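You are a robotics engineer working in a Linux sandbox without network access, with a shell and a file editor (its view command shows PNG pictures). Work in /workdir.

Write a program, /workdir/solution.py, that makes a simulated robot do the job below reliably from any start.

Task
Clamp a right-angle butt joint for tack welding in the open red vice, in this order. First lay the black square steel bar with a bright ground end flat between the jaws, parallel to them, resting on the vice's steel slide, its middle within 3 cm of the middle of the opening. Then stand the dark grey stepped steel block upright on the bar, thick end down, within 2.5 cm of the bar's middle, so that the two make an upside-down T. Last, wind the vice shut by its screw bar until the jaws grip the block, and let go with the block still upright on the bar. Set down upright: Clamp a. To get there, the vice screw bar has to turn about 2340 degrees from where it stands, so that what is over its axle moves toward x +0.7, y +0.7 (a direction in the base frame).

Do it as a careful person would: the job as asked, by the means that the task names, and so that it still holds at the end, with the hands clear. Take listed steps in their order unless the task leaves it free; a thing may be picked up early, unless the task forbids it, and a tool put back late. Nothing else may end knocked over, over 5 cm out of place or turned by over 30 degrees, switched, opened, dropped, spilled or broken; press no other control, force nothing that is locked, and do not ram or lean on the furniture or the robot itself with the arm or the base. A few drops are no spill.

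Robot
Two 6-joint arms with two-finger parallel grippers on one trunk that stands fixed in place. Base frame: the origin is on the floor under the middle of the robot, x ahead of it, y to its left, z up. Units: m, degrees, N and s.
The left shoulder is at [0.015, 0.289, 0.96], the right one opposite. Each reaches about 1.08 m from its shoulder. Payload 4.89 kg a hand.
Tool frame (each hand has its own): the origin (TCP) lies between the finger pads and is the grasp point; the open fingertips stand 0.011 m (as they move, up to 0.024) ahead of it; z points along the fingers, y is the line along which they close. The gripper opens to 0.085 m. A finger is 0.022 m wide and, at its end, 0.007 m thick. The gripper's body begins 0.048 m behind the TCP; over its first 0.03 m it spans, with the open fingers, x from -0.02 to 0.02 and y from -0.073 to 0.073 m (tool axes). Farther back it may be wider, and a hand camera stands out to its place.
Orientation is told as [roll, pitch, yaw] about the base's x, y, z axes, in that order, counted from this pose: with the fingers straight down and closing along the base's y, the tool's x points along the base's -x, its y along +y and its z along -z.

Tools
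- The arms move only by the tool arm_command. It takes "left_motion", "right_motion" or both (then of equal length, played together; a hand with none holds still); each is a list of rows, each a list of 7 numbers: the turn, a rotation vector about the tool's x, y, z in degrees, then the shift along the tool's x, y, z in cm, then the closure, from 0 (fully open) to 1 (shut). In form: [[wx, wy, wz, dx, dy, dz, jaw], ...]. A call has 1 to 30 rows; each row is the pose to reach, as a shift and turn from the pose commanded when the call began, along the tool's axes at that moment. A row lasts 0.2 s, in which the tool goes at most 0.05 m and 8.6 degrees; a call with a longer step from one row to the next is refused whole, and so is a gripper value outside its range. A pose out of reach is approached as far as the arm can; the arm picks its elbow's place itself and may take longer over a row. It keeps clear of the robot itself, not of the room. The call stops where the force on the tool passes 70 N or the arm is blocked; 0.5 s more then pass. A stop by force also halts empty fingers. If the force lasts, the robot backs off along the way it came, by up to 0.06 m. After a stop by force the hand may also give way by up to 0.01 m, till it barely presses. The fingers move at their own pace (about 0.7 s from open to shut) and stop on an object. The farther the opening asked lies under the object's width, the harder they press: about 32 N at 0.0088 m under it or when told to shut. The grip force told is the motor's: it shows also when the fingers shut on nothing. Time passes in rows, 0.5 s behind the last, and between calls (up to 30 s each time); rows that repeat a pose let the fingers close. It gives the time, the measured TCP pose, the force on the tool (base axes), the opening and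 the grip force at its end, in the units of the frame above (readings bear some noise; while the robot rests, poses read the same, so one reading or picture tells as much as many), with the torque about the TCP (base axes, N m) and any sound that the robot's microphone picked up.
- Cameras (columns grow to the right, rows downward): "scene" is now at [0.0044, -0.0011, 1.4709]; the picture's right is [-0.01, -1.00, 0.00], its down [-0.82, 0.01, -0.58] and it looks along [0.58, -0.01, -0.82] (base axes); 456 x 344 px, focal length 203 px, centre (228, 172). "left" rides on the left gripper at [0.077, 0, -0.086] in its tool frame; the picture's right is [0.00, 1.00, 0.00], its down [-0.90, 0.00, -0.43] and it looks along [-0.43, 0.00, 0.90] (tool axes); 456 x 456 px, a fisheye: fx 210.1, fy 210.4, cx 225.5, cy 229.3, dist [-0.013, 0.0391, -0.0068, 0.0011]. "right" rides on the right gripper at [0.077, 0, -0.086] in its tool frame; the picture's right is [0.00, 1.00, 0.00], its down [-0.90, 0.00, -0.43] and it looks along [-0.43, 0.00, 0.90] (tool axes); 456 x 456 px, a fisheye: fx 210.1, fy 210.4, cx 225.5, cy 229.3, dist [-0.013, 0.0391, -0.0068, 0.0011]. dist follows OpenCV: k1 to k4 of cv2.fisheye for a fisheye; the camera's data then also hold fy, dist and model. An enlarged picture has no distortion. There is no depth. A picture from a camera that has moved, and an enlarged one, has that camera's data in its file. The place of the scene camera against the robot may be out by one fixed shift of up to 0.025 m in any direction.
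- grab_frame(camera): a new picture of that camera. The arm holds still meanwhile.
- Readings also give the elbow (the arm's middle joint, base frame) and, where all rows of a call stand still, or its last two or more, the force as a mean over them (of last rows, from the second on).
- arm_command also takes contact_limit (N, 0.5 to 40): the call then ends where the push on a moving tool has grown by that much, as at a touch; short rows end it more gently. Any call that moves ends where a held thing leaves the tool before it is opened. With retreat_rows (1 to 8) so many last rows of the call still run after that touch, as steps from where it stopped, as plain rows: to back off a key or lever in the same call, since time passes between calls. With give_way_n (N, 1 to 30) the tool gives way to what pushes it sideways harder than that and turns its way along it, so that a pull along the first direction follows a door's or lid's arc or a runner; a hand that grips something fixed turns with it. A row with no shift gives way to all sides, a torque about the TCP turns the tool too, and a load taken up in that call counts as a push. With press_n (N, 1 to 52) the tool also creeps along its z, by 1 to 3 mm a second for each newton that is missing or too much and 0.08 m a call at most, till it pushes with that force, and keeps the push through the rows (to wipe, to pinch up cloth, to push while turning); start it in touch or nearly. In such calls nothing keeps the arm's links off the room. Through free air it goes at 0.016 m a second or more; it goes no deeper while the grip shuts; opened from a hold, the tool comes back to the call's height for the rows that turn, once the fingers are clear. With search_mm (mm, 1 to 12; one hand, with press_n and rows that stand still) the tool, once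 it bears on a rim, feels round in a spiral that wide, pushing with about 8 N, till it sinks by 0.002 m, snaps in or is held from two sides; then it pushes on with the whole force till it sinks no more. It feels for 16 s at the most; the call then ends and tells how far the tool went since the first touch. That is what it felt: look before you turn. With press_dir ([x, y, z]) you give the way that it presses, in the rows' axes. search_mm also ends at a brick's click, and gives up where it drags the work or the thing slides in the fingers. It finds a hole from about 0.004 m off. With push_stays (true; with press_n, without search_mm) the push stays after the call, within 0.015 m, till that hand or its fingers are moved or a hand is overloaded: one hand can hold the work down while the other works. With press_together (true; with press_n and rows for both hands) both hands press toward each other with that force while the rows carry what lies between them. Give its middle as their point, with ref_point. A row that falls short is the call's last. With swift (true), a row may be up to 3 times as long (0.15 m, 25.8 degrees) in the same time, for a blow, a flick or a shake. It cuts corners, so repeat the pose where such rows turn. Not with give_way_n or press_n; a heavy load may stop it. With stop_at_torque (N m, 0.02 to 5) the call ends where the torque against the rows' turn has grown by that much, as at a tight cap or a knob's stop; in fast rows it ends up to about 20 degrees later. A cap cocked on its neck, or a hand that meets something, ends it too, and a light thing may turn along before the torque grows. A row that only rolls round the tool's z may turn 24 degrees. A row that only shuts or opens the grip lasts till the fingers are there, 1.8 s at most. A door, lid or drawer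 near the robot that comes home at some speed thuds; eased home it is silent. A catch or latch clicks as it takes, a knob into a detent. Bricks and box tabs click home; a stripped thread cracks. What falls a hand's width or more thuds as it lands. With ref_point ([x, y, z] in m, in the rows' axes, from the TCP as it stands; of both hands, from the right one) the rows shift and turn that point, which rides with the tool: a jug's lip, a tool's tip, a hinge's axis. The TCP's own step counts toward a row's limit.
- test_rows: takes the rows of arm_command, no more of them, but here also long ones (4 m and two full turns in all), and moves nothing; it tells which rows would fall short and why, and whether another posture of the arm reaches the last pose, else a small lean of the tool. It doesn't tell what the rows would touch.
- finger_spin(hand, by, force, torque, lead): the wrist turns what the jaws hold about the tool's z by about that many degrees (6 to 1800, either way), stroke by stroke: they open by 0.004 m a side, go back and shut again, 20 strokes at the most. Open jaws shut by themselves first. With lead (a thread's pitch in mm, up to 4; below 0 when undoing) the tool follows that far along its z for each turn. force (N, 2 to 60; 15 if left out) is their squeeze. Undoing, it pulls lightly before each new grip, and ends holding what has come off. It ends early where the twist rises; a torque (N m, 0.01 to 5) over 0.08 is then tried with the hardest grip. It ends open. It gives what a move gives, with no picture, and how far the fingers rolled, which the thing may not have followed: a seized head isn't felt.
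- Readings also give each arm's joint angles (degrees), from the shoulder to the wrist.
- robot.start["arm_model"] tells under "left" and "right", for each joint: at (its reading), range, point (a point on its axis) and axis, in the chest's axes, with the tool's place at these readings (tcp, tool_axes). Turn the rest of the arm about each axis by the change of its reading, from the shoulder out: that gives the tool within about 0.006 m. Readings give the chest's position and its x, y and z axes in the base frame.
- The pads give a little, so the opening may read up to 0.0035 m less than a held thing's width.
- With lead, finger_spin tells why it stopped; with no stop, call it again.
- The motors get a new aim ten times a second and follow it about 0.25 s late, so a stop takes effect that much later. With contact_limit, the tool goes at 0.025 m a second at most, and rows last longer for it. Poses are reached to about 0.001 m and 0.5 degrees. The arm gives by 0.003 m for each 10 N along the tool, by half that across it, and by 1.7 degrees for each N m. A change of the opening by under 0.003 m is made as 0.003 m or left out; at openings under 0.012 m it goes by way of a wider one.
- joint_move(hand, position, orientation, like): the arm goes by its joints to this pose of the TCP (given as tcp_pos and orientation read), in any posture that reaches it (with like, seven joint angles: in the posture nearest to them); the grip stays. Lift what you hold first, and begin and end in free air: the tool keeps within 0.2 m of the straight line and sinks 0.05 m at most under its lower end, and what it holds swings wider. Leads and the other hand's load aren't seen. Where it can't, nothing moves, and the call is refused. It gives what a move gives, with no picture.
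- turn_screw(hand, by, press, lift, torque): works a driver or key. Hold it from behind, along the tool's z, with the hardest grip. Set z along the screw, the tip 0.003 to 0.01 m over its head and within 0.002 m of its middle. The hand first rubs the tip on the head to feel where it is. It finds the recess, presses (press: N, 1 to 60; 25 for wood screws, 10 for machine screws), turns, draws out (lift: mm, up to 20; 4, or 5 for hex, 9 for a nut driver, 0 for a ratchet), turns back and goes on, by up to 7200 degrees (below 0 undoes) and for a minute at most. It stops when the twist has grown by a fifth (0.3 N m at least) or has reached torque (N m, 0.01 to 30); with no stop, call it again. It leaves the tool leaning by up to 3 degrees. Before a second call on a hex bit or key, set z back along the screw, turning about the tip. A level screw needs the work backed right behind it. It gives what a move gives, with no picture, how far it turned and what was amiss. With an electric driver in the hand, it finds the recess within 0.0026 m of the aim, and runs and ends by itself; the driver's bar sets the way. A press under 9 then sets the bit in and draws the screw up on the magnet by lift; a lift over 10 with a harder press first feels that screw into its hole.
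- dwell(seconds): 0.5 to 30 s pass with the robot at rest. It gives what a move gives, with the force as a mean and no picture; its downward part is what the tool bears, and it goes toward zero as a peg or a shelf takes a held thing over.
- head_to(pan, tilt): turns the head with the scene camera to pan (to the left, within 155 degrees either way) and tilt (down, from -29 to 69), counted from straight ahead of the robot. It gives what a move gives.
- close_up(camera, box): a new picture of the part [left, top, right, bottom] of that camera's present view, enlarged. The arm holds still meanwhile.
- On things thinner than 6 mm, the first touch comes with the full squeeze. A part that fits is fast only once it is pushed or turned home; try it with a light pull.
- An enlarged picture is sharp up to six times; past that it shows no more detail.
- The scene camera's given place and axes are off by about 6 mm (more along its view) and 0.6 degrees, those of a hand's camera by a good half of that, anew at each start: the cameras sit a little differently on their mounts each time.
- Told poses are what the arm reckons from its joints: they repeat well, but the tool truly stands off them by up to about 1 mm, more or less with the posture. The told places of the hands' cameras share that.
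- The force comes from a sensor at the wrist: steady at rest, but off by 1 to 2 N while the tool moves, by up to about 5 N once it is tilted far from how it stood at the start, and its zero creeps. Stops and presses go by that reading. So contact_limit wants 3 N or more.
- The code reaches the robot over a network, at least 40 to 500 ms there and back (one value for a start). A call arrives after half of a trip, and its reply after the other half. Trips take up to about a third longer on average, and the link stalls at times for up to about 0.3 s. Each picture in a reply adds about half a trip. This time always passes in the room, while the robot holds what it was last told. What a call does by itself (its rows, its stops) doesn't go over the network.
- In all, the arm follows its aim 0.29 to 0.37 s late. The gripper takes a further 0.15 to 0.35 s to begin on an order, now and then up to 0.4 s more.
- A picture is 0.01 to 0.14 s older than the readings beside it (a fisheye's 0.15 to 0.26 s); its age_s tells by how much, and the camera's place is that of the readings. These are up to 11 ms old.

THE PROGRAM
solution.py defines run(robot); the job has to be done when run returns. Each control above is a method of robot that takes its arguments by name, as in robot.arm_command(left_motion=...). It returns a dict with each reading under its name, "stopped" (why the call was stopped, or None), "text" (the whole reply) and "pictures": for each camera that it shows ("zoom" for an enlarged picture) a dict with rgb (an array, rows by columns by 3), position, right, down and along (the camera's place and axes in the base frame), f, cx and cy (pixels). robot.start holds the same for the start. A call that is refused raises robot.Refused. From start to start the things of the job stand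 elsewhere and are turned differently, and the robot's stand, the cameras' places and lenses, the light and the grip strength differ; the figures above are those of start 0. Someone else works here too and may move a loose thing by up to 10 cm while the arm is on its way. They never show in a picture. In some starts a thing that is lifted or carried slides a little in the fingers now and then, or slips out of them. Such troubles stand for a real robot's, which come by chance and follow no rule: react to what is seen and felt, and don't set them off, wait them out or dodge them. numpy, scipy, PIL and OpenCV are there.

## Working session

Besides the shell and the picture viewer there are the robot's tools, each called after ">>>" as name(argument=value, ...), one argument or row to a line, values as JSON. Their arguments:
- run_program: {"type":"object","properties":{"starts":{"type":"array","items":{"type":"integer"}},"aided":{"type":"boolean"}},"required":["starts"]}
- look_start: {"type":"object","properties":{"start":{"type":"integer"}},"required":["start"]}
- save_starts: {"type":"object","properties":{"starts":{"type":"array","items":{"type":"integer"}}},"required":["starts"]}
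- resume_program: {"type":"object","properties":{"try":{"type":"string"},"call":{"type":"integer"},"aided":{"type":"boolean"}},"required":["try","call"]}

Start 0 reads:
time_s: 0.0
left_tcp_pos: [0.5496, 0.1103, 1.0637]
left_orientation: [0.0, 0.0, 0.0]
left_force: [0.0, 0.0, 0.0]
left_wrist_torque: [0.0, 0.0, 0.0]
left_gripper_width: 0.0853
left_finger_force: 0.0
left_joint angles: [19.0, 10.6, 0.0, 89.9, 100.5, 90.0, 18.9]
left_elbow: [0.1321, 0.3879, 1.3779]
right_tcp_pos: [0.6309, -0.3394, 1.0529]
right_orientation: [0.0, -0.1, 0.0]
right_force: [0.0, 0.0, 0.0]
right_wrist_torque: [0.0, 0.0, 0.0]
right_gripper_width: 0.0853
right_finger_force: 0.1
right_joint angles: [-5.5, 10.5, 0.0, 91.7, 102.3, 90.0, -5.4]
right_elbow: [0.1379, -0.4201, 1.3782]
chest position: [0.0, -0.0001, 0.96]
chest axes: [[1.0, 0.0002, 0.0], [-0.0002, 1.0, 0.0], [0.0, 0.0, 1.0]]
head pan, tilt: [-0.7, 54.6]
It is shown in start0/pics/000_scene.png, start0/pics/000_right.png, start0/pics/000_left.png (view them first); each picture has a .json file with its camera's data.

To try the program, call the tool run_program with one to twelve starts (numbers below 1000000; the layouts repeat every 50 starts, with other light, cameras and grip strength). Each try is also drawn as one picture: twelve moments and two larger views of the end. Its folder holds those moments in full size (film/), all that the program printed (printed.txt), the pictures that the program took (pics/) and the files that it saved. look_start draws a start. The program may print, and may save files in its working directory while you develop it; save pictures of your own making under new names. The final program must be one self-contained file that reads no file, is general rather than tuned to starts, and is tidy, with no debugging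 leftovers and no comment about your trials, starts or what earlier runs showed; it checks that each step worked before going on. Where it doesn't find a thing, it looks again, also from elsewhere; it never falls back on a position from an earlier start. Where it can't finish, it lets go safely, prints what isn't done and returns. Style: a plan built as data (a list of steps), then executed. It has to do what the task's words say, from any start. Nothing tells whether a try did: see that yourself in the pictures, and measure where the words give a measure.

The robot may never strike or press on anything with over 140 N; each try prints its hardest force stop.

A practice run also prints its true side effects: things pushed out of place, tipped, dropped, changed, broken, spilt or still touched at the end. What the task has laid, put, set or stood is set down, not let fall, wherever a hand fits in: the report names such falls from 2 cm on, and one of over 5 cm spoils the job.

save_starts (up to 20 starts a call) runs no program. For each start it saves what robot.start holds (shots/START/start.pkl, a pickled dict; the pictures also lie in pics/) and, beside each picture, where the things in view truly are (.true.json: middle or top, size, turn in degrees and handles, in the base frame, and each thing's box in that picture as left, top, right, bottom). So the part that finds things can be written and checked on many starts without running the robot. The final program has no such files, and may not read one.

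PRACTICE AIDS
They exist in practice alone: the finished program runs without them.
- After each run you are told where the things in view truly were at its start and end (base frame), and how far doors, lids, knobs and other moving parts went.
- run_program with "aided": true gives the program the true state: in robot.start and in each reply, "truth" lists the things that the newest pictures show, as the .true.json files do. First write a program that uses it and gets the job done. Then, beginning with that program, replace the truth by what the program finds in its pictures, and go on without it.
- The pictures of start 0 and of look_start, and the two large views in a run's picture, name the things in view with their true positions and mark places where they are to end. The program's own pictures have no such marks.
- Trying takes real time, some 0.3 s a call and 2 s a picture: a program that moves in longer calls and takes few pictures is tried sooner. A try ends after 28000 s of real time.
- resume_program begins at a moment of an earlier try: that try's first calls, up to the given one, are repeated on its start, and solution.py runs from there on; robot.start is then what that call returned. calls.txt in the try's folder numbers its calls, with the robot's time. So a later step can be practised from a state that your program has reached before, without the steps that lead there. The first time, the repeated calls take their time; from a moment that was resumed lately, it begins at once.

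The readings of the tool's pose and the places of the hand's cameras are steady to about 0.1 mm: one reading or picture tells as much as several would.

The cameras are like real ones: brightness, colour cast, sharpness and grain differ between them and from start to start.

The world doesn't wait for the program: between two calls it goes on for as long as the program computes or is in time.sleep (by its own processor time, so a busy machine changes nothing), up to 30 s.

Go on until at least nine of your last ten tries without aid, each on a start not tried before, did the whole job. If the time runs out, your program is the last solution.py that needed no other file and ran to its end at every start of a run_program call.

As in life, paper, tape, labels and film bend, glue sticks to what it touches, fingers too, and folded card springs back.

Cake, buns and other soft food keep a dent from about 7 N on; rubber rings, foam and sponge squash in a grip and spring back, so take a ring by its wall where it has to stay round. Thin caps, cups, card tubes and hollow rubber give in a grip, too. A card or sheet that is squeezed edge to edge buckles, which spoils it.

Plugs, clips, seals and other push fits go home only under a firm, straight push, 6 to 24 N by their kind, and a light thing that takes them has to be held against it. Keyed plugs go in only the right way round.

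```bash
cd /workdir; ls -laR . | head -50; cat start0/pics/*.json; nproc; free -g; python3 -c "import cv2, scipy, numpy; print(cv2.__version__, scipy.__version__, numpy.__version__)"; pip list 2>/dev/null
```

```text
.:
total 16
drwxr-xr-x  4 agent agent 4096 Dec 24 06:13 .
drwxr-xr-x 22 root  root  4096 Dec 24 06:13 ..
drwxr-xr-x  2 agent agent 4096 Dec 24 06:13 pics
drwxr-xr-x  3 agent agent 4096 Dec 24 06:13 start0

./pics:
total 8
drwxr-xr-x 2 agent agent 4096 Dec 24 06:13 .
drwxr-xr-x 4 agent agent 4096 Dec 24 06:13 ..

./start0:
total 12
drwxr-xr-x 3 agent agent 4096 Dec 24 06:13 .
drwxr-xr-x 4 agent agent 4096 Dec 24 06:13 ..
drwxr-xr-x 2 agent agent 4096 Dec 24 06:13 pics

./start0/pics:
total 824
drwxr-xr-x 2 agent agent   4096 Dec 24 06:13 .
drwxr-xr-x 3 agent agent   4096 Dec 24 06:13 ..
-rw-r--r-- 1 agent agent    269 Jan  1  1970 000_left.json
-rw-r--r-- 1 agent agent 292253 Jan  1  1970 000_left.png
-rw-r--r-- 1 agent agent    271 Jan  1  1970 000_right.json
-rw-r--r-- 1 agent agent 310422 Jan  1  1970 000_right.png
-rw-r--r-- 1 agent agent    199 Jan  1  1970 000_scene.json
-rw-r--r-- 1 agent agent 214954 Jan  1  1970 000_scene.png
{"position": [0.473, 0.1112, 1.1493], "right": [-0.0012, 1.0, 0.0005], "down": [0.9027, 0.0009, 0.4303], "along": [0.4303, 0.001, -0.9027], "f": 210.1, "cx": 225.5, "cy": 229.3, "fy": 210.4, "dist": [-0.013, 0.0391, -0.0068, 0.0011], "model": "fisheye", "age_s": 0.218}{"position": [0.5535, -0.3398, 1.1391], "right": [-0.0012, 1.0, 0.001], "down": [0.9021, 0.0007, 0.4314], "along": [0.4314, 0.0015, -0.9021], "f": 210.1, "cx": 225.5, "cy": 229.3, "fy": 210.4, "dist": [-0.013, 0.0391, -0.0068, 0.0011], "model": "fisheye", "age_s": 0.213}{"position": [0.0044, -0.0011, 1.4709], "right": [-0.0128, -0.9999, 0.0], "down": [-0.8152, 0.0104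, -0.5791], "along": [0.579, -0.0074, -0.8153], "f": 202.7, "cx": 228.0, "cy": 172.0, "age_s": 0.045}2
               total        used        free      shared  buff/cache   available
Mem:               3           0           3           0           0           3
Swap:              0           0           0
4.12.0 1.16.1 2.3.5
```

View /workdir/start0/pics/000_scene.png

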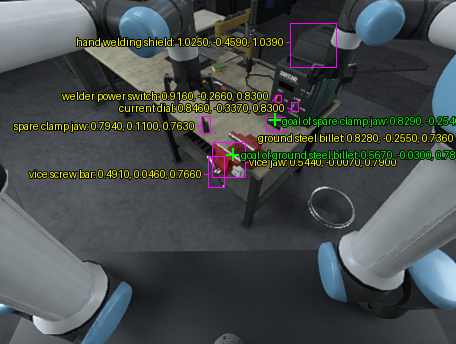

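View /workdir/start0/pics/000_right.png

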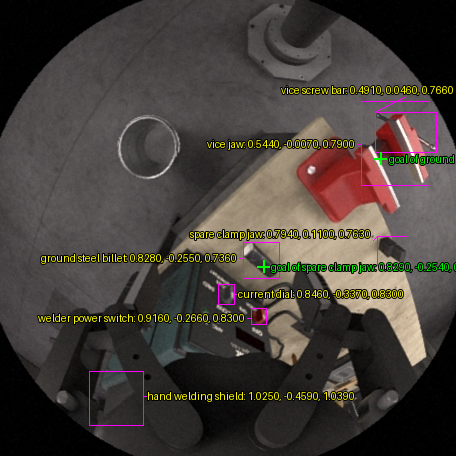

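View /workdir/start0/pics/000_left.png

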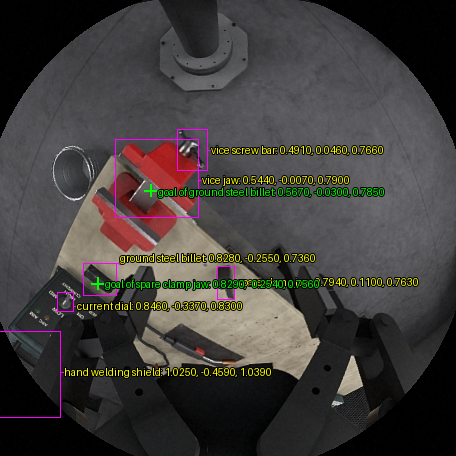

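>>> save_starts(
  starts=[0,1,2,3,4,5,6,7,8,9,10,11,12,13,14,15,16,17,18,19],
)

```text
shots/0: start.pkl, pics/000_scene.true.json, pics/000_right.true.json, pics/000_left.true.json
shots/1: start.pkl, pics/000_scene.true.json, pics/000_right.true.json, pics/000_left.true.json
shots/2: start.pkl, pics/000_scene.true.json, pics/000_right.true.json, pics/000_left.true.json
shots/3: start.pkl, pics/000_scene.true.json, pics/000_right.true.json, pics/000_left.true.json
shots/4: start.pkl, pics/000_scene.true.json, pics/000_right.true.json, pics/000_left.true.json
shots/5: start.pkl, pics/000_scene.true.json, pics/000_right.true.json, pics/000_left.true.json
shots/6: start.pkl, pics/000_scene.true.json, pics/000_right.true.json, pics/000_left.true.json
shots/7: start.pkl, pics/000_scene.true.json, pics/000_right.true.json, pics/000_left.true.json
shots/8: start.pkl, pics/000_scene.true.json, pics/000_right.true.json, pics/000_left.true.json
shots/9: start.pkl, pics/000_scene.true.json, pics/000_right.true.json, pics/000_left.true.json
shots/10: start.pkl, pics/000_scene.true.json, pics/000_right.true.json, pics/000_left.true.json
shots/11: start.pkl, pics/000_scene.true.json, pics/000_right.true.json, pics/000_left.true.json
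shots/12: start.pkl, pics/000_scene.true.json, pics/000_right.true.json, pics/000_left.true.json
shots/13: start.pkl, pics/000_scene.true.json, pics/000_right.true.json, pics/000_left.true.json
shots/14: start.pkl, pics/000_scene.true.json, pics/000_right.true.json, pics/000_left.true.json
shots/15: start.pkl, pics/000_scene.true.json, pics/000_right.true.json, pics/000_left.true.json
shots/16: start.pkl, pics/000_scene.true.json, pics/000_right.true.json, pics/000_left.true.json
shots/17: start.pkl, pics/000_scene.true.json, pics/000_right.true.json, pics/000_left.true.json
shots/18: start.pkl, pics/000_scene.true.json, pics/000_right.true.json, pics/000_left.true.json
shots/19: start.pkl, pics/000_scene.true.json, pics/000_right.true.json, pics/000_left.true.json
```

>>> look_start(
  start=1,
)

```text
time_s: 0.0
left_tcp_pos: [0.5496, 0.1107, 1.0488]
left_orientation: [0.0, -0.1, 0.0]
left_force: [0.0, 0.0, 0.0]
left_wrist_torque: [0.0, 0.0, 0.0]
left_gripper_width: 0.0851
left_finger_force: 0.0
left_joint angles: [18.9, 11.0, 0.0, 91.8, 102.8, 90.0, 18.9]
left_elbow: [0.1339, 0.3871, 1.3772]
right_tcp_pos: [0.6829, -0.4286, 1.0544]
right_orientation: [0.0, 0.0, 0.0]
right_force: [0.0, 0.0, 0.0]
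right_wrist_torque: [0.0, 0.0, 0.0]
right_gripper_width: 0.0851
right_finger_force: 0.0
right_joint angles: [-13.2, 16.8, 0.0, 83.5, 100.3, 90.0, -13.2]
right_elbow: [0.1812, -0.4409, 1.3672]
chest position: [0.0, -0.0, 0.9601]
chest axes: [[1.0, 0.0, 0.0], [0.0, 1.0, 0.0], [0.0, 0.0, 1.0]]
head pan, tilt: [-6.8, 44.9]
pictures: runs/002_start1/pics/000_scene.png, runs/002_start1/pics/000_right.png, runs/002_start1/pics/000_left.png
```

```bash
cd /workdir; ls shots/0 shots/0/pics; cat shots/0/pics/*.true.json; python3 -c "
import pickle
d=pickle.load(open('shots/0/start.pkl','rb'))
for k,v in d.items():
    if k=='pictures':
        for c,p in v.items(): print(c,{a:(b if a!='rgb' else b.shape) for a,b in p.items()})
    else: print(k,repr(v))
"
```

```text
shots/0:
pics
start.pkl

shots/0/pics:
000_left.json
000_left.png
000_left.true.json
000_right.json
000_right.png
000_right.true.json
000_scene.json
000_scene.png
000_scene.true.json
{"time_s": 0.0, "things": [{"name": "ground steel billet", "centre": [0.828, -0.255, 0.736], "size": [0.033, 0.099, 0.033], "yaw": -45.0, "tilt": 0, "foot_top_z": [0.72, 0.753], "box": [83, 263, 116, 295]}, {"name": "vice jaw", "centre": [0.544, -0.007, 0.79], "moves": "slides", "axis": [-0.71, 0.71, 0.0], "now": 0.07, "shut_open": [0.0, 0.08], "box": [115, 139, 198, 217]}, {"name": "spare clamp jaw", "centre": [0.794, 0.11, 0.763], "size": [0.032, 0.036, 0.087], "yaw": -76.0, "tilt": 0, "foot_top_z": [0.72, 0.807], "box": [217, 266, 234, 299]}, {"name": "vice screw bar", "centre": [0.491, 0.046, 0.766], "handles": [[0.49, 0.047, 0.766]], "moves": "turns", "axis": [0.71, -0.71, 0.0], "pivot": [0.503, 0.035, 0.766], "now": 4200.0, "shut_open": [0.0, 200.0], "box": [177, 129, 207, 170]}, {"name": "current dial", "centre": [0.846, -0.337,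 0.83], "handles": [[0.842, -0.332, 0.83]], "moves": "turns", "axis": [0.71, -0.71, 0.0], "pivot": [0.853, -0.343, 0.83], "now": 0.0, "shut_open": [0.0, 180.0], "box": [57, 292, 73, 311]}, {"name": "welder power switch", "centre": [0.916, -0.266, 0.83], "handles": [[0.912, -0.261, 0.83]], "moves": "turns", "axis": [0.71, -0.71, 0.0], "pivot": [0.924, -0.273, 0.83], "now": 0.0, "shut_open": [0.0, 90.0]}, {"name": "hand welding shield", "centre": [1.025, -0.459, 1.039], "size": [0.21, 0.26, 0.098], "yaw": -135.0, "tilt": 0, "foot_top_z": [0.99, 1.087], "box": [-9, 331, 60, 417]}]}{"time_s": 0.0, "things": [{"name": "ground steel billet", "centre": [0.828, -0.255, 0.736], "size": [0.033, 0.099, 0.033], "yaw": -45.0, "tilt": 0, "foot_top_z": [0.72, 0.753], "box": [243, 242, 279, 278]}, {"name": "vice jaw", "centre": [0.544, -0.007, 0.79], "moves": "slides", "axis": [-0.71, 0.71, 0.0], "now": 0.07, "shut_open": [0.0, 0.08], "box": [361, 101, 429, 185]}, {"name": "spare clamp jaw", "centre": [0.794, 0.11, 0.763], "size": [0.032, 0.036, 0.087], "yaw": -76.0, "tilt": 0, "foot_top_z": [0.72, 0.807], "box": [377, 236, 407, 265]}, {"name": "vice screw bar", "centre": [0.491, 0.046, 0.766], "handles": [[0.49, 0.047, 0.766]], "moves": "turns", "axis": [0.71, -0.71, 0.0], "pivot": [0.503, 0.035, 0.766], "now": 4200.0, "shut_open": [0.0, 200.0], "box": [375, 112, 436, 152]}, {"name": "current dial", "centre": [0.846, -0.337, 0.83], "handles": [[0.842, -0.332, 0.83]], "moves": "turns", "axis": [0.71, -0.71, 0.0], "pivot": [0.853, -0.343, 0.83], "now": 0.0, "shut_open": [0.0, 180.0], "box": [218, 284, 234, 304]}, {"name": "welder power switch", "centre": [0.916, -0.266, 0.83], "handles": [[0.912, -0.261, 0.83]], "moves": "turns", "axis": [0.71, -0.71, 0.0], "pivot": [0.924, -0.273, 0.83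], "now": 0.0, "shut_open": [0.0, 90.0], "box": [251, 308, 266, 324]}, {"name": "hand welding shield", "centre": [1.025, -0.459, 1.039], "size": [0.21, 0.26, 0.098], "yaw": -135.0, "tilt": 0, "foot_top_z": [0.99, 1.087], "box": [89, 371, 143, 425]}]}{"time_s": 0.0, "things": [{"name": "ground steel billet", "centre": [0.828, -0.255, 0.736], "size": [0.033, 0.099, 0.033], "yaw": -45.0, "tilt": 0, "foot_top_z": [0.72, 0.753], "box": [266, 117, 285, 131]}, {"name": "vice jaw", "centre": [0.544, -0.007, 0.79], "moves": "slides", "axis": [-0.71, 0.71, 0.0], "now": 0.07, "shut_open": [0.0, 0.08], "box": [212, 142, 245, 177]}, {"name": "spare clamp jaw", "centre": [0.794, 0.11, 0.763], "size": [0.032, 0.036, 0.087], "yaw": -76.0, "tilt": 0, "foot_top_z": [0.72, 0.807], "box": [201, 116, 210, 133]}, {"name": "vice screw bar", "centre": [0.491, 0.046, 0.766], "handles": [[0.49, 0.047, 0.766]], "moves": "turns", "axis": [0.71, -0.71, 0.0], "pivot": [0.503, 0.035, 0.766], "now": 4200.0, "shut_open": [0.0, 200.0], "box": [208, 156, 224, 187]}, {"name": "current dial", "centre": [0.846, -0.337, 0.83], "handles": [[0.842, -0.332, 0.83]], "moves": "turns", "axis": [0.71, -0.71, 0.0], "pivot": [0.853, -0.343, 0.83], "now": 0.0, "shut_open": [0.0, 180.0], "box": [291, 102, 298, 111]}, {"name": "welder power switch", "centre": [0.916, -0.266, 0.83], "handles": [[0.912, -0.261, 0.83]], "moves": "turns", "axis": [0.71, -0.71, 0.0], "pivot": [0.924, -0.273, 0.83], "now": 0.0, "shut_open": [0.0, 90.0], "box": [275, 95, 281, 102]}, {"name": "hand welding shield", "centre": [1.025, -0.459, 1.039], "size": [0.21, 0.26, 0.098], "yaw": -135.0, "tilt": 0, "foot_top_z": [0.99, 1.087], "box": [290, 23, 336, 67]}]}stopped None
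text 'time_s: 0.0\nleft_tcp_pos: [0.5496, 0.1103, 1.0637]\nleft_orientation: [0.0, 0.0, 0.0]\nleft_force: [0.0, 0.0, 0.0]\nleft_wrist_torque: [0.0, 0.0, 0.0]\nleft_gripper_width: 0.0853\nleft_finger_force: 0.0\nleft_joint angles: [19.0, 10.6, 0.0, 89.9, 100.5, 90.0, 18.9]\nleft_elbow: [0.1321, 0.3879, 1.3779]\nright_tcp_pos: [0.6309, -0.3394, 1.0529]\nright_orientation: [0.0, -0.1, 0.0]\nright_force: [0.0, 0.0, 0.0]\nright_wrist_torque: [0.0, 0.0, 0.0]\nright_gripper_width: 0.0853\nright_finger_force: 0.1\nright_joint angles: [-5.5, 10.5, 0.0, 91.7, 102.3, 90.0, -5.4]\nright_elbow: [0.1379, -0.4201, 1.3782]\nchest position: [0.0, -0.0001, 0.96]\nchest axes: [[1.0, 0.0002, 0.0], [-0.0002, 1.0, 0.0], [0.0, 0.0, 1.0]]\nhead pan, tilt: [-0.7, 54.6]'
time_s 0.0
left_tcp_pos [0.5496, 0.1103, 1.0637]
left_orientation [0.0, 0.0, 0.0]
left_force [0.0, 0.0, 0.0]
left_wrist_torque [0.0, 0.0, 0.0]
left_gripper_width 0.0853
left_finger_force 0.0
left_joint angles [19.0, 10.6, 0.0, 89.9, 100.5, 90.0, 18.9]
left_elbow [0.1321, 0.3879, 1.3779]
right_tcp_pos [0.6309, -0.3394, 1.0529]
right_orientation [0.0, -0.1, 0.0]
right_force [0.0, 0.0, 0.0]
right_wrist_torque [0.0, 0.0, 0.0]
right_gripper_width 0.0853
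right_finger_force 0.1
right_joint angles [-5.5, 10.5, 0.0, 91.7, 102.3, 90.0, -5.4]
right_elbow [0.1379, -0.4201, 1.3782]
chest position [0.0, -0.0001, 0.96]
chest axes [[1.0, 0.0002, 0.0], [-0.0002, 1.0, 0.0], [0.0, 0.0, 1.0]]
head pan, tilt [-0.7, 54.6]
scene {'position': array([ 4.4000e-03, -1.1000e-03,  1.4709e+00]), 'right': array([-0.0128, -0.9999,  0.    ]), 'down': array([-0.8152,  0.0104, -0.5791]), 'along': array([ 0.579 , -0.0074, -0.8153]), 'f': 202.7, 'cx': 228.0, 'cy': 172.0, 'age_s': 0.045, 'rgb': (344, 456, 3)}
right {'position': array([ 0.5535, -0.3398,  1.1391]), 'right': array([-0.0012,  1.    ,  0.001 ]), 'down': array([9.021e-01, 7.000e-04, 4.314e-01]), 'along': array([ 0.4314,  0.0015, -0.9021]), 'f': 210.1, 'cx': 225.5, 'cy': 229.3, 'fy': 210.4, 'dist': array([-0.013 ,  0.0391, -0.0068,  0.0011]), 'model': 'fisheye', 'age_s': 0.213, 'rgb': (456, 456, 3)}
left {'position': array([0.473 , 0.1112, 1.1493]), 'right': array([-1.2e-03,  1.0e+00,  5.0e-04]), 'down': array([9.027e-01, 9.000e-04, 4.303e-01]), 'along': array([ 0.4303,  0.001 , -0.9027]), 'f': 210.1, 'cx': 225.5, 'cy': 229.3, 'fy': 210.4, 'dist': array([-0.013 ,  0.0391, -0.0068,  0.0011]), 'model': 'fisheye', 'age_s': 0.218, 'rgb': (456, 456, 3)}
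arm_model {'left': {'at': [18.96, 10.64, 0.0, 89.93, 100.52, 89.99, 18.94], 'range': [[-170.0, 170.0], [-95.0, 112.0], [0.0, 0.0], [2.0, 164.0], [-66.0, 273.0], [-170.0, 170.0], [-175.0, 175.0]], 'point': [[0.06, 0.42, 0.0], [0.0152, 0.2895, 0.0], [0.0152, 0.2895, 0.0], [0.1319, 0.3879, 0.4177], [0.4964, 0.2627, 0.3458], [0.4551, 0.1426, 0.3458], [0.5496, 0.1101, 0.2458]], 'axis': [[0.0, 0.0, -1.0], [0.3249, 0.9458, 0.0], [0.0, 0.0, 0.0], [0.3249, 0.9458, 0.0], [-0.3249, -0.9458, 0.0], [0.9458, -0.3249, -0.0007], [0.0007, -0.0001, 1.0]], 'slides': [False, False, False, False, False, False, False], 'tcp': [0.5495, 0.1101, 0.1037], 'tool_axes': [[-1.0, 0.0004, 0.0007], [0.0004, 1.0, 0.0001], [-0.0007, 0.0001, -1.0]]}, 'right': {'at': [-5.45, 10.48, 0.0, 91.74, 102.26, 89.95, -5.43], 'range': [[-170.0, 170.0], [-95.0, 112.0], [0.0, 0.0], [2.0, 164.0], [-66.0, 273.0], [-170.0, 170.0], [-175.0, 175.0]], 'point': [[0.06, -0.42, 0.0], [0.0731, -0.2826, 0.0], [0.0731, -0.2826, 0.0], [0.1376, -0.4204, 0.4179], [0.519, -0.4568, 0.335], [0.531, -0.3303, 0.335], [0.6307, -0.3398, 0.2351]], 'axis': [[0.0, 0.0, 1.0], [0.095, 0.9955, 0.0], [0.0, 0.0, 0.0], [0.095, 0.9955, 0.0], [-0.095, -0.9955, 0.0], [-0.9955, 0.095, -0.0008], [0.0009, 0.0007, -1.0]], 'slides': [False, False, False, False, False, False, False], 'tcp': [0.6308, -0.3397, 0.093], 'tool_axes': [[-1.0, 0.0004, -0.0009], [0.0004, 1.0, 0.0007], [0.0009, 0.0007, -1.0]]}}
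```

>>> save_starts(
  starts=[20,21,22,23,24,25,26,27,28,29,30,31,32,33,34,35,36,37,38,39],
)

```text
shots/20: start.pkl, pics/000_scene.true.json, pics/000_right.true.json, pics/000_left.true.json
shots/21: start.pkl, pics/000_scene.true.json, pics/000_right.true.json, pics/000_left.true.json
shots/22: start.pkl, pics/000_scene.true.json, pics/000_right.true.json, pics/000_left.true.json
shots/23: start.pkl, pics/000_scene.true.json, pics/000_right.true.json, pics/000_left.true.json
shots/24: start.pkl, pics/000_scene.true.json, pics/000_right.true.json, pics/000_left.true.json
shots/25: start.pkl, pics/000_scene.true.json, pics/000_right.true.json, pics/000_left.true.json
shots/26: start.pkl, pics/000_scene.true.json, pics/000_right.true.json, pics/000_left.true.json
shots/27: start.pkl, pics/000_scene.true.json, pics/000_right.true.json, pics/000_left.true.json
shots/28: start.pkl, pics/000_scene.true.json, pics/000_right.true.json, pics/000_left.true.json
shots/29: start.pkl, pics/000_scene.true.json, pics/000_right.true.json, pics/000_left.true.json
shots/30: start.pkl, pics/000_scene.true.json, pics/000_right.true.json, pics/000_left.true.json
shots/31: start.pkl, pics/000_scene.true.json, pics/000_right.true.json, pics/000_left.true.json
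shots/32: start.pkl, pics/000_scene.true.json, pics/000_right.true.json, pics/000_left.true.json
shots/33: start.pkl, pics/000_scene.true.json, pics/000_right.true.json, pics/000_left.true.json
shots/34: start.pkl, pics/000_scene.true.json, pics/000_right.true.json, pics/000_left.true.json
shots/35: start.pkl, pics/000_scene.true.json, pics/000_right.true.json, pics/000_left.true.json
shots/36: start.pkl, pics/000_scene.true.json, pics/000_right.true.json, pics/000_left.true.json
shots/37: start.pkl, pics/000_scene.true.json, pics/000_right.true.json, pics/000_left.true.json
shots/38: start.pkl, pics/000_scene.true.json, pics/000_right.true.json, pics/000_left.true.json
shots/39: start.pkl, pics/000_scene.true.json, pics/000_right.true.json, pics/000_left.true.json
```

```bash
cd /workdir; mkdir -p dev; cat > dev/tab.py <<'E'
import pickle, json, glob, numpy as np
def truth(s):
    T={}
    for c in ['scene','left','right']:
        for t in json.load(open(f'/workdir/shots/{s}/pics/000_{c}.true.json'))['things']:
            T.setdefault(t['name'],t)
    return T
if __name__=='__main__':
  for s in range(40):
    d=pickle.load(open(f'/workdir/shots/{s}/start.pkl','rb'))
    T=truth(s)
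    b=T.get('ground steel billet'); k=T.get('spare clamp jaw'); j=T.get('vice jaw'); v=T.get('vice screw bar')
    print(s,'bar',b['centre'],b['size'],b['yaw'],'| blk',k['centre'],k['size'],k['yaw'],k['tilt'])
    print('    jaw',j['centre'],j['axis'],j['now'],j['shut_open'],'| scr',v['centre'],v['handles'],v['pivot'],v['now'], '| L',d['left_tcp_pos'],'R',d['right_tcp_pos'],d['head pan, tilt'], [n for n in T if n not in('ground steel billet','spare clamp jaw','vice jaw','vice screw bar')])
E
python3 dev/tab.py
```

```text
0 bar [0.828, -0.255, 0.736] [0.033, 0.099, 0.033] -45.0 | blk [0.794, 0.11, 0.763] [0.032, 0.036, 0.087] -76.0 0
    jaw [0.544, -0.007, 0.79] [-0.71, 0.71, 0.0] 0.07 [0.0, 0.08] | scr [0.491, 0.046, 0.766] [[0.49, 0.047, 0.766]] [0.503, 0.035, 0.766] 4200.0 | L [0.5496, 0.1103, 1.0637] R [0.6309, -0.3394, 1.0529] [-0.7, 54.6] ['current dial', 'welder power switch', 'hand welding shield']
1 bar [0.77, -0.215, 0.736] [0.033, 0.099, 0.033] -45.0 | blk [0.812, 0.047, 0.763] [0.032, 0.036, 0.087] 72.0 0
    jaw [0.509, -0.042, 0.79] [-0.71, 0.71, 0.0] 0.07 [0.0, 0.08] | scr [0.456, 0.011, 0.766] [[0.455, 0.012, 0.766]] [0.467, -0.001, 0.766] 4200.0 | L [0.5496, 0.1107, 1.0488] R [0.6829, -0.4286, 1.0544] [-6.8, 44.9] ['current dial', 'hand welding shield', 'welder power switch']
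2 bar [0.906, -0.077, 0.736] [0.033, 0.099, 0.033] -45.0 | blk [0.857, 0.074, 0.763] [0.032, 0.036, 0.087] 94.0 0
    jaw [0.509, -0.042, 0.79] [-0.71, 0.71, 0.0] 0.07 [0.0, 0.08] | scr [0.456, 0.011, 0.766] [[0.455, 0.012, 0.766]] [0.467, -0.001, 0.766] 4200.0 | L [0.6565, 0.2321, 1.0676] R [0.5236, -0.2005, 1.0331] [2.7, 43.7] ['current dial', 'welder power switch']
3 bar [0.868, -0.121, 0.736] [0.033, 0.099, 0.033] -45.0 | blk [0.745, -0.04, 0.763] [0.032, 0.036, 0.087] -128.0 0
    jaw [0.544, -0.077, 0.79] [-0.71, 0.71, 0.0] 0.07 [0.0, 0.08] | scr [0.491, -0.025, 0.766] [[0.49, -0.023, 0.766]] [0.503, -0.036, 0.766] 4200.0 | L [0.5479, 0.1184, 1.0611] R [0.5013, -0.2505, 1.0843] [-14.8, 51.1] []
4 bar [0.906, -0.183, 0.736] [0.033, 0.099, 0.033] -45.0 | blk [0.829, 0.023, 0.763] [0.032, 0.036, 0.087] -87.0 0
    jaw [0.509, -0.113, 0.79] [-0.71, 0.71, 0.0] 0.07 [0.0, 0.08] | scr [0.456, -0.06, 0.766] [[0.455, -0.059, 0.766]] [0.467, -0.071, 0.766] 4200.0 | L [0.6048, 0.1438, 1.0277] R [0.6414, -0.4345, 1.062] [5.4, 44.2] ['current dial', 'welder power switch', 'hand welding shield']
5 bar [0.98, -0.074, 0.736] [0.033, 0.099, 0.033] -45.0 | blk [0.836, 0.097, 0.763] [0.032, 0.036, 0.087] 43.0 0
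    jaw [0.509, -0.113, 0.79] [-0.71, 0.71, 0.0] 0.07 [0.0, 0.08] | scr [0.456, -0.06, 0.766] [[0.455, -0.059, 0.766]] [0.467, -0.071, 0.766] 4200.0 | L [0.6299, 0.2429, 1.0399] R [0.5427, -0.3346, 1.0322] [4.4, 46.1] ['current dial', 'welder power switch']
6 bar [0.854, -0.374, 0.736] [0.033, 0.099, 0.033] -45.0 | blk [0.933, -0.028, 0.763] [0.032, 0.036, 0.087] -176.0 0
    jaw [0.58, -0.113, 0.79] [-0.71, 0.71, 0.0] 0.07 [0.0, 0.08] | scr [0.527, -0.06, 0.766] [[0.525, -0.059, 0.766]] [0.538, -0.071, 0.766] 4200.0 | L [0.5592, 0.041, 1.0335] R [0.5312, -0.437, 1.0169] [-0.1, 51.0] ['current dial']
7 bar [0.763, -0.258, 0.736] [0.033, 0.099, 0.033] -45.0 | blk [0.952, 0.17, 0.763] [0.032, 0.036, 0.087] 114.0 0
    jaw [0.544, -0.077, 0.79] [-0.71, 0.71, 0.0] 0.07 [0.0, 0.08] | scr [0.491, -0.025, 0.766] [[0.49, -0.023, 0.766]] [0.503, -0.036, 0.766] 4200.0 | L [0.55, 0.1071, 1.0127] R [0.659, -0.3241, 1.0801] [-20.2, 42.9] ['current dial', 'welder power switch', 'hand welding shield']
8 bar [0.934, -0.018, 0.736] [0.033, 0.099, 0.033] -45.0 | blk [0.832, -0.13, 0.763] [0.032, 0.036, 0.087] -59.0 0
    jaw [0.615, -0.077, 0.79] [-0.71, 0.71, 0.0] 0.07 [0.0, 0.08] | scr [0.562, -0.025, 0.766] [[0.561, -0.023, 0.766]] [0.573, -0.036, 0.766] 4200.0 | L [0.5292, 0.1866, 1.0461] R [0.5209, -0.2076, 1.0516] [-13.7, 42.3] []
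9 bar [0.716, -0.059, 0.736] [0.033, 0.099, 0.033] -45.0 | blk [0.781, 0.096, 0.763] [0.032, 0.036, 0.087] 112.0 0
    jaw [0.509, -0.042, 0.79] [-0.71, 0.71, 0.0] 0.07 [0.0, 0.08] | scr [0.456, 0.011, 0.766] [[0.455, 0.012, 0.766]] [0.467, -0.001, 0.766] 4200.0 | L [0.5551, 0.2406, 1.092] R [0.5424, -0.2983, 1.0912] [6.6, 60.2] ['current dial', 'welder power switch']
10 bar [0.762, -0.178, 0.736] [0.033, 0.099, 0.033] -45.0 | blk [0.655, -0.027, 0.763] [0.032, 0.036, 0.087] -165.0 0
    jaw [0.473, -0.077, 0.79] [-0.71, 0.71, 0.0] 0.07 [0.0, 0.08] | scr [0.421, -0.025, 0.766] [[0.419, -0.023, 0.766]] [0.432, -0.036, 0.766] 4200.0 | L [0.5335, 0.1716, 1.0366] R [0.5597, -0.369, 1.0047] [5.7, 60.5] ['current dial', 'welder power switch', 'hand welding shield']
11 bar [0.935, 0.057, 0.736] [0.033, 0.099, 0.033] -45.0 | blk [0.846, 0.062, 0.763] [0.032, 0.036, 0.087] 30.0 0
    jaw [0.509, -0.042, 0.79] [-0.71, 0.71, 0.0] 0.07 [0.0, 0.08] | scr [0.456, 0.011, 0.766] [[0.455, 0.012, 0.766]] [0.467, -0.001, 0.766] 4200.0 | L [0.6074, 0.2468, 1.0625] R [0.5215, -0.2046, 1.0452] [5.7, 47.0] ['current dial', 'welder power switch']
12 bar [0.885, -0.014, 0.736] [0.033, 0.099, 0.033] -45.0 | blk [1.033, 0.127, 0.763] [0.032, 0.036, 0.087] 9.0 0
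    jaw [0.58, -0.042, 0.79] [-0.71, 0.71, 0.0] 0.07 [0.0, 0.08] | scr [0.527, 0.011, 0.766] [[0.525, 0.012, 0.766]] [0.538, -0.001, 0.766] 4200.0 | L [0.5457, 0.236, 0.9929] R [0.5006, -0.2531, 1.0651] [-3.6, 43.9] []
13 bar [0.932, -0.088, 0.736] [0.033, 0.099, 0.033] -45.0 | blk [0.904, 0.159, 0.763] [0.032, 0.036, 0.087] -28.0 0
    jaw [0.544, -0.077, 0.79] [-0.71, 0.71, 0.0] 0.07 [0.0, 0.08] | scr [0.491, -0.025, 0.766] [[0.49, -0.023, 0.766]] [0.503, -0.036, 0.766] 4200.0 | L [0.5908, 0.1677, 0.9951] R [0.6164, -0.2754, 1.0813] [13.3, 47.6] ['current dial', 'welder power switch']
14 bar [0.782, -0.058, 0.736] [0.033, 0.099, 0.033] -45.0 | blk [0.887, 0.142, 0.763] [0.032, 0.036, 0.087] 82.0 0
    jaw [0.544, -0.077, 0.79] [-0.71, 0.71, 0.0] 0.07 [0.0, 0.08] | scr [0.491, -0.025, 0.766] [[0.49, -0.023, 0.766]] [0.503, -0.036, 0.766] 4200.0 | L [0.5769, 0.2242, 1.0053] R [0.6139, -0.3195, 1.0786] [-19.8, 54.0] ['current dial', 'welder power switch']
15 bar [0.801, -0.076, 0.736] [0.033, 0.099, 0.033] -45.0 | blk [0.913, 0.156, 0.763] [0.032, 0.036, 0.087] -29.0 0
    jaw [0.473, -0.077, 0.79] [-0.71, 0.71, 0.0] 0.07 [0.0, 0.08] | scr [0.421, -0.025, 0.766] [[0.419, -0.023, 0.766]] [0.432, -0.036, 0.766] 4200.0 | L [0.6074, 0.2371, 1.0709] R [0.611, -0.3568, 1.0099] [2.4, 52.1] ['current dial', 'welder power switch', 'hand welding shield']
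16 bar [0.781, -0.185, 0.736] [0.033, 0.099, 0.033] -45.0 | blk [0.97, 0.187, 0.763] [0.032, 0.036, 0.087] -86.0 0
    jaw [0.544, -0.077, 0.79] [-0.71, 0.71, 0.0] 0.07 [0.0, 0.08] | scr [0.491, -0.025, 0.766] [[0.49, -0.023, 0.766]] [0.503, -0.036, 0.766] 4200.0 | L [0.633, 0.2074, 1.015] R [0.5175, -0.2162, 1.0666] [-1.3, 50.6] ['current dial']
17 bar [0.734, -0.227, 0.736] [0.033, 0.099, 0.033] -45.0 | blk [0.872, 0.122, 0.763] [0.032, 0.036, 0.087] -22.0 0
    jaw [0.544, -0.077, 0.79] [-0.71, 0.71, 0.0] 0.07 [0.0, 0.08] | scr [0.491, -0.025, 0.766] [[0.49, -0.023, 0.766]] [0.503, -0.036, 0.766] 4200.0 | L [0.5612, 0.1939, 1.0951] R [0.6914, -0.3384, 1.0455] [-17.7, 48.6] ['current dial', 'welder power switch', 'hand welding shield']
18 bar [0.876, -0.072, 0.736] [0.033, 0.099, 0.033] -45.0 | blk [1.017, 0.193, 0.763] [0.032, 0.036, 0.087] 149.0 0
    jaw [0.615, -0.077, 0.79] [-0.71, 0.71, 0.0] 0.07 [0.0, 0.08] | scr [0.562, -0.025, 0.766] [[0.561, -0.023, 0.766]] [0.573, -0.036, 0.766] 4200.0 | L [0.5369, 0.1584, 1.0859] R [0.6132, -0.2763, 1.0633] [-8.9, 42.5] ['current dial', 'welder power switch']
19 bar [0.689, -0.282, 0.736] [0.033, 0.099, 0.033] -45.0 | blk [0.708, -0.002, 0.763] [0.032, 0.036, 0.087] -141.0 0
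    jaw [0.509, -0.042, 0.79] [-0.71, 0.71, 0.0] 0.07 [0.0, 0.08] | scr [0.456, 0.011, 0.766] [[0.455, 0.012, 0.766]] [0.467, -0.001, 0.766] 4200.0 | L [0.5521, 0.0968, 1.0817] R [0.6133, -0.3805, 0.9924] [-8.1, 58.4] ['current dial', 'welder power switch', 'hand welding shield']
20 bar [0.776, -0.159, 0.736] [0.033, 0.099, 0.033] -45.0 | blk [0.86, 0.082, 0.763] [0.032, 0.036, 0.087] 172.0 0
    jaw [0.544, -0.077, 0.79] [-0.71, 0.71, 0.0] 0.07 [0.0, 0.08] | scr [0.491, -0.025, 0.766] [[0.49, -0.023, 0.766]] [0.503, -0.036, 0.766] 4200.0 | L [0.5687, 0.2273, 1.0097] R [0.551, -0.2926, 1.0031] [9.3, 51.5] ['current dial', 'welder power switch']
21 bar [0.823, -0.127, 0.736] [0.033, 0.099, 0.033] -45.0 | blk [0.869, 0.031, 0.763] [0.032, 0.036, 0.087] -158.0 0
    jaw [0.544, -0.077, 0.79] [-0.71, 0.71, 0.0] 0.07 [0.0, 0.08] | scr [0.491, -0.025, 0.766] [[0.49, -0.023, 0.766]] [0.503, -0.036, 0.766] 4200.0 | L [0.5418, 0.1445, 1.0697] R [0.6516, -0.2973, 1.0558] [-12.8, 57.8] ['current dial', 'welder power switch', 'hand welding shield']
22 bar [0.867, 0.052, 0.736] [0.033, 0.099, 0.033] -45.0 | blk [0.897, 0.007, 0.763] [0.032, 0.036, 0.087] 155.0 0
    jaw [0.544, -0.077, 0.79] [-0.71, 0.71, 0.0] 0.07 [0.0, 0.08] | scr [0.491, -0.025, 0.766] [[0.49, -0.023, 0.766]] [0.503, -0.036, 0.766] 4200.0 | L [0.6765, 0.3589, 1.0045] R [0.6028, -0.3309, 1.0869] [-9.5, 56.9] ['current dial', 'welder power switch']
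23 bar [1.008, 0.07, 0.736] [0.033, 0.099, 0.033] -45.0 | blk [0.883, 0.149, 0.763] [0.032, 0.036, 0.087] 142.0 0
    jaw [0.544, -0.077, 0.79] [-0.71, 0.71, 0.0] 0.07 [0.0, 0.08] | scr [0.491, -0.025, 0.766] [[0.49, -0.023, 0.766]] [0.503, -0.036, 0.766] 4200.0 | L [0.5916, 0.2544, 1.0476] R [0.5996, -0.1687, 1.0909] [0.6, 44.1] ['current dial', 'welder power switch']
24 bar [0.901, -0.084, 0.736] [0.033, 0.099, 0.033] -45.0 | blk [0.95, 0.067, 0.763] [0.032, 0.036, 0.087] -147.0 0
    jaw [0.544, -0.148, 0.79] [-0.71, 0.71, 0.0] 0.07 [0.0, 0.08] | scr [0.491, -0.095, 0.766] [[0.49, -0.094, 0.766]] [0.503, -0.107, 0.766] 4200.0 | L [0.6676, 0.2351, 1.0059] R [0.6751, -0.3516, 1.0328] [-24.4, 40.2] ['current dial', 'welder power switch', 'hand welding shield']
25 bar [0.888, -0.054, 0.736] [0.033, 0.099, 0.033] -45.0 | blk [0.727, -0.024, 0.763] [0.032, 0.036, 0.087] 99.0 0
    jaw [0.509, -0.042, 0.79] [-0.71, 0.71, 0.0] 0.07 [0.0, 0.08] | scr [0.456, 0.011, 0.766] [[0.455, 0.012, 0.766]] [0.467, -0.001, 0.766] 4200.0 | L [0.5982, 0.1604, 1.003] R [0.5811, -0.3313, 1.0151] [9.0, 46.0] ['current dial', 'welder power switch', 'hand welding shield']
26 bar [0.932, -0.07, 0.736] [0.033, 0.099, 0.033] -45.0 | blk [0.868, 0.153, 0.763] [0.032, 0.036, 0.087] 17.0 0
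    jaw [0.544, -0.007, 0.79] [-0.71, 0.71, 0.0] 0.07 [0.0, 0.08] | scr [0.491, 0.046, 0.766] [[0.49, 0.047, 0.766]] [0.503, 0.035, 0.766] 4200.0 | L [0.5911, 0.3126, 1.0899] R [0.6172, -0.3057, 1.0307] [-0.8, 43.8] ['current dial', 'welder power switch', 'hand welding shield']
27 bar [0.765, -0.253, 0.736] [0.033, 0.099, 0.033] -45.0 | blk [0.947, 0.133, 0.763] [0.032, 0.036, 0.087] 77.0 0
    jaw [0.509, -0.042, 0.79] [-0.71, 0.71, 0.0] 0.07 [0.0, 0.08] | scr [0.456, 0.011, 0.766] [[0.455, 0.012, 0.766]] [0.467, -0.001, 0.766] 4200.0 | L [0.5422, 0.1435, 1.0771] R [0.5562, -0.3498, 1.0922] [4.4, 50.5] ['current dial', 'welder power switch']
28 bar [0.698, -0.234, 0.736] [0.033, 0.099, 0.033] -45.0 | blk [0.824, -0.023, 0.763] [0.032, 0.036, 0.087] -64.0 0
    jaw [0.58, -0.042, 0.79] [-0.71, 0.71, 0.0] 0.07 [0.0, 0.08] | scr [0.527, 0.011, 0.766] [[0.525, 0.012, 0.766]] [0.538, -0.001, 0.766] 4200.0 | L [0.5484, 0.1155, 1.0197] R [0.6114, -0.3239, 1.1014] [9.1, 48.3] ['current dial', 'welder power switch']
29 bar [0.803, -0.167, 0.736] [0.033, 0.099, 0.033] -45.0 | blk [0.998, 0.197, 0.763] [0.032, 0.036, 0.087] -123.0 0
    jaw [0.58, -0.042, 0.79] [-0.71, 0.71, 0.0] 0.07 [0.0, 0.08] | scr [0.527, 0.011, 0.766] [[0.525, 0.012, 0.766]] [0.538, -0.001, 0.766] 4200.0 | L [0.535, 0.1666, 1.0012] R [0.5914, -0.3197, 1.0665] [-1.0, 41.5] ['current dial', 'welder power switch']
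30 bar [0.967, -0.046, 0.736] [0.033, 0.099, 0.033] -45.0 | blk [0.799, 0.052, 0.763] [0.032, 0.036, 0.087] -42.0 0
    jaw [0.544, -0.077, 0.79] [-0.71, 0.71, 0.0] 0.07 [0.0, 0.08] | scr [0.491, -0.025, 0.766] [[0.49, -0.023, 0.766]] [0.503, -0.036, 0.766] 4200.0 | L [0.5864, 0.1586, 1.0376] R [0.5638, -0.2804, 1.0383] [-11.3, 55.9] ['current dial', 'welder power switch']
31 bar [0.913, 0.028, 0.736] [0.033, 0.099, 0.033] -45.0 | blk [0.821, 0.071, 0.763] [0.032, 0.036, 0.087] 88.0 0
    jaw [0.544, -0.077, 0.79] [-0.71, 0.71, 0.0] 0.07 [0.0, 0.08] | scr [0.491, -0.025, 0.766] [[0.49, -0.023, 0.766]] [0.503, -0.036, 0.766] 4200.0 | L [0.6779, 0.2384, 1.0435] R [0.5037, -0.2457, 1.0949] [11.5, 42.9] []
32 bar [0.814, 0.075, 0.736] [0.033, 0.099, 0.033] -45.0 | blk [0.716, -0.016, 0.763] [0.032, 0.036, 0.087] 67.0 0
    jaw [0.509, -0.113, 0.79] [-0.71, 0.71, 0.0] 0.07 [0.0, 0.08] | scr [0.456, -0.06, 0.766] [[0.455, -0.059, 0.766]] [0.467, -0.071, 0.766] 4200.0 | L [0.5298, 0.1832, 1.0446] R [0.6619, -0.3694, 1.0833] [-12.9, 56.0] ['current dial', 'welder power switch', 'hand welding shield']
33 bar [0.885, 0.044, 0.736] [0.033, 0.099, 0.033] -45.0 | blk [0.699, -0.062, 0.763] [0.032, 0.036, 0.087] -72.0 0
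    jaw [0.509, -0.113, 0.79] [-0.71, 0.71, 0.0] 0.07 [0.0, 0.08] | scr [0.456, -0.06, 0.766] [[0.455, -0.059, 0.766]] [0.467, -0.071, 0.766] 4200.0 | L [0.5134, 0.225, 1.0929] R [0.5276, -0.3011, 0.9989] [-23.0, 47.1] ['current dial', 'welder power switch']
34 bar [0.986, 0.043, 0.736] [0.033, 0.099, 0.033] -45.0 | blk [0.894, 0.148, 0.763] [0.032, 0.036, 0.087] -158.0 0
    jaw [0.544, -0.077, 0.79] [-0.71, 0.71, 0.0] 0.07 [0.0, 0.08] | scr [0.491, -0.025, 0.766] [[0.49, -0.023, 0.766]] [0.503, -0.036, 0.766] 4200.0 | L [0.5847, 0.3396, 1.0951] R [0.5022, -0.2492, 1.0186] [-17.6, 42.9] ['current dial']
35 bar [0.874, 0.143, 0.736] [0.033, 0.099, 0.033] -45.0 | blk [0.966, 0.161, 0.763] [0.032, 0.036, 0.087] 114.0 0
    jaw [0.544, -0.077, 0.79] [-0.71, 0.71, 0.0] 0.07 [0.0, 0.08] | scr [0.491, -0.025, 0.766] [[0.49, -0.023, 0.766]] [0.503, -0.036, 0.766] 4200.0 | L [0.6602, 0.3545, 1.0575] R [0.6605, -0.1856, 1.0333] [10.8, 50.6] ['current dial', 'welder power switch']
36 bar [0.816, -0.306, 0.736] [0.033, 0.099, 0.033] -45.0 | blk [0.909, -0.042, 0.763] [0.032, 0.036, 0.087] 67.0 0
    jaw [0.58, -0.113, 0.79] [-0.71, 0.71, 0.0] 0.07 [0.0, 0.08] | scr [0.527, -0.06, 0.766] [[0.525, -0.059, 0.766]] [0.538, -0.071, 0.766] 4200.0 | L [0.5512, 0.1028, 1.0358] R [0.5576, -0.3863, 1.0987] [-2.3, 46.7] ['current dial']
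37 bar [0.734, -0.299, 0.736] [0.033, 0.099, 0.033] -45.0 | blk [0.92, 0.139, 0.763] [0.032, 0.036, 0.087] 84.0 0
    jaw [0.509, -0.113, 0.79] [-0.71, 0.71, 0.0] 0.07 [0.0, 0.08] | scr [0.456, -0.06, 0.766] [[0.455, -0.059, 0.766]] [0.467, -0.071, 0.766] 4200.0 | L [0.5562, 0.0707, 1.0606] R [0.4878, -0.3643, 0.9939] [-6.8, 53.3] ['current dial', 'welder power switch']
38 bar [0.642, -0.286, 0.736] [0.033, 0.099, 0.033] -45.0 | blk [0.738, -0.138, 0.763] [0.032, 0.036, 0.087] 20.0 0
    jaw [0.509, -0.113, 0.79] [-0.71, 0.71, 0.0] 0.07 [0.0, 0.08] | scr [0.456, -0.06, 0.766] [[0.455, -0.059, 0.766]] [0.467, -0.071, 0.766] 4200.0 | L [0.5596, 0.0226, 1.0449] R [0.4981, -0.4224, 0.9939] [-6.8, 50.1] ['current dial', 'welder power switch']
39 bar [0.766, -0.159, 0.736] [0.033, 0.099, 0.033] -45.0 | blk [0.927, 0.132, 0.763] [0.032, 0.036, 0.087] 131.0 0
    jaw [0.544, -0.077, 0.79] [-0.71, 0.71, 0.0] 0.07 [0.0, 0.08] | scr [0.491, -0.025, 0.766] [[0.49, -0.023, 0.766]] [0.503, -0.036, 0.766] 4200.0 | L [0.5214, 0.2056, 1.0347] R [0.5508, -0.2478, 1.0426] [7.6, 57.0] ['current dial', 'welder power switch']
```

```bash
cd /workdir; cat > dev/mont.py <<'E'
import pickle, numpy as np, cv2, sys
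cam=sys.argv[1]; ss=list(map(int,sys.argv[3:])); 
ims=[]
for s in ss:
    d=pickle.load(open(f'/workdir/shots/{s}/start.pkl','rb'))
    im=d['pictures'][cam]['rgb'].copy()
    cv2.putText(im,str(s),(5,20),0,0.7,(255,255,0),2)
    ims.append(im)
while len(ims)%4: ims.append(ims[0]*0)
M=np.vstack([np.hstack(ims[i:i+4]) for i in range(0,len(ims),4)])
cv2.imwrite(sys.argv[2],M[:,:,::-1])
E
python3 dev/mont.py scene dev/m1.png 0 1 2 3 4 5 6 7 8 9 10 11; python3 dev/mont.py left dev/m2.png 0 1 2 3 4 5 6 7
```

```text
(no output)
```

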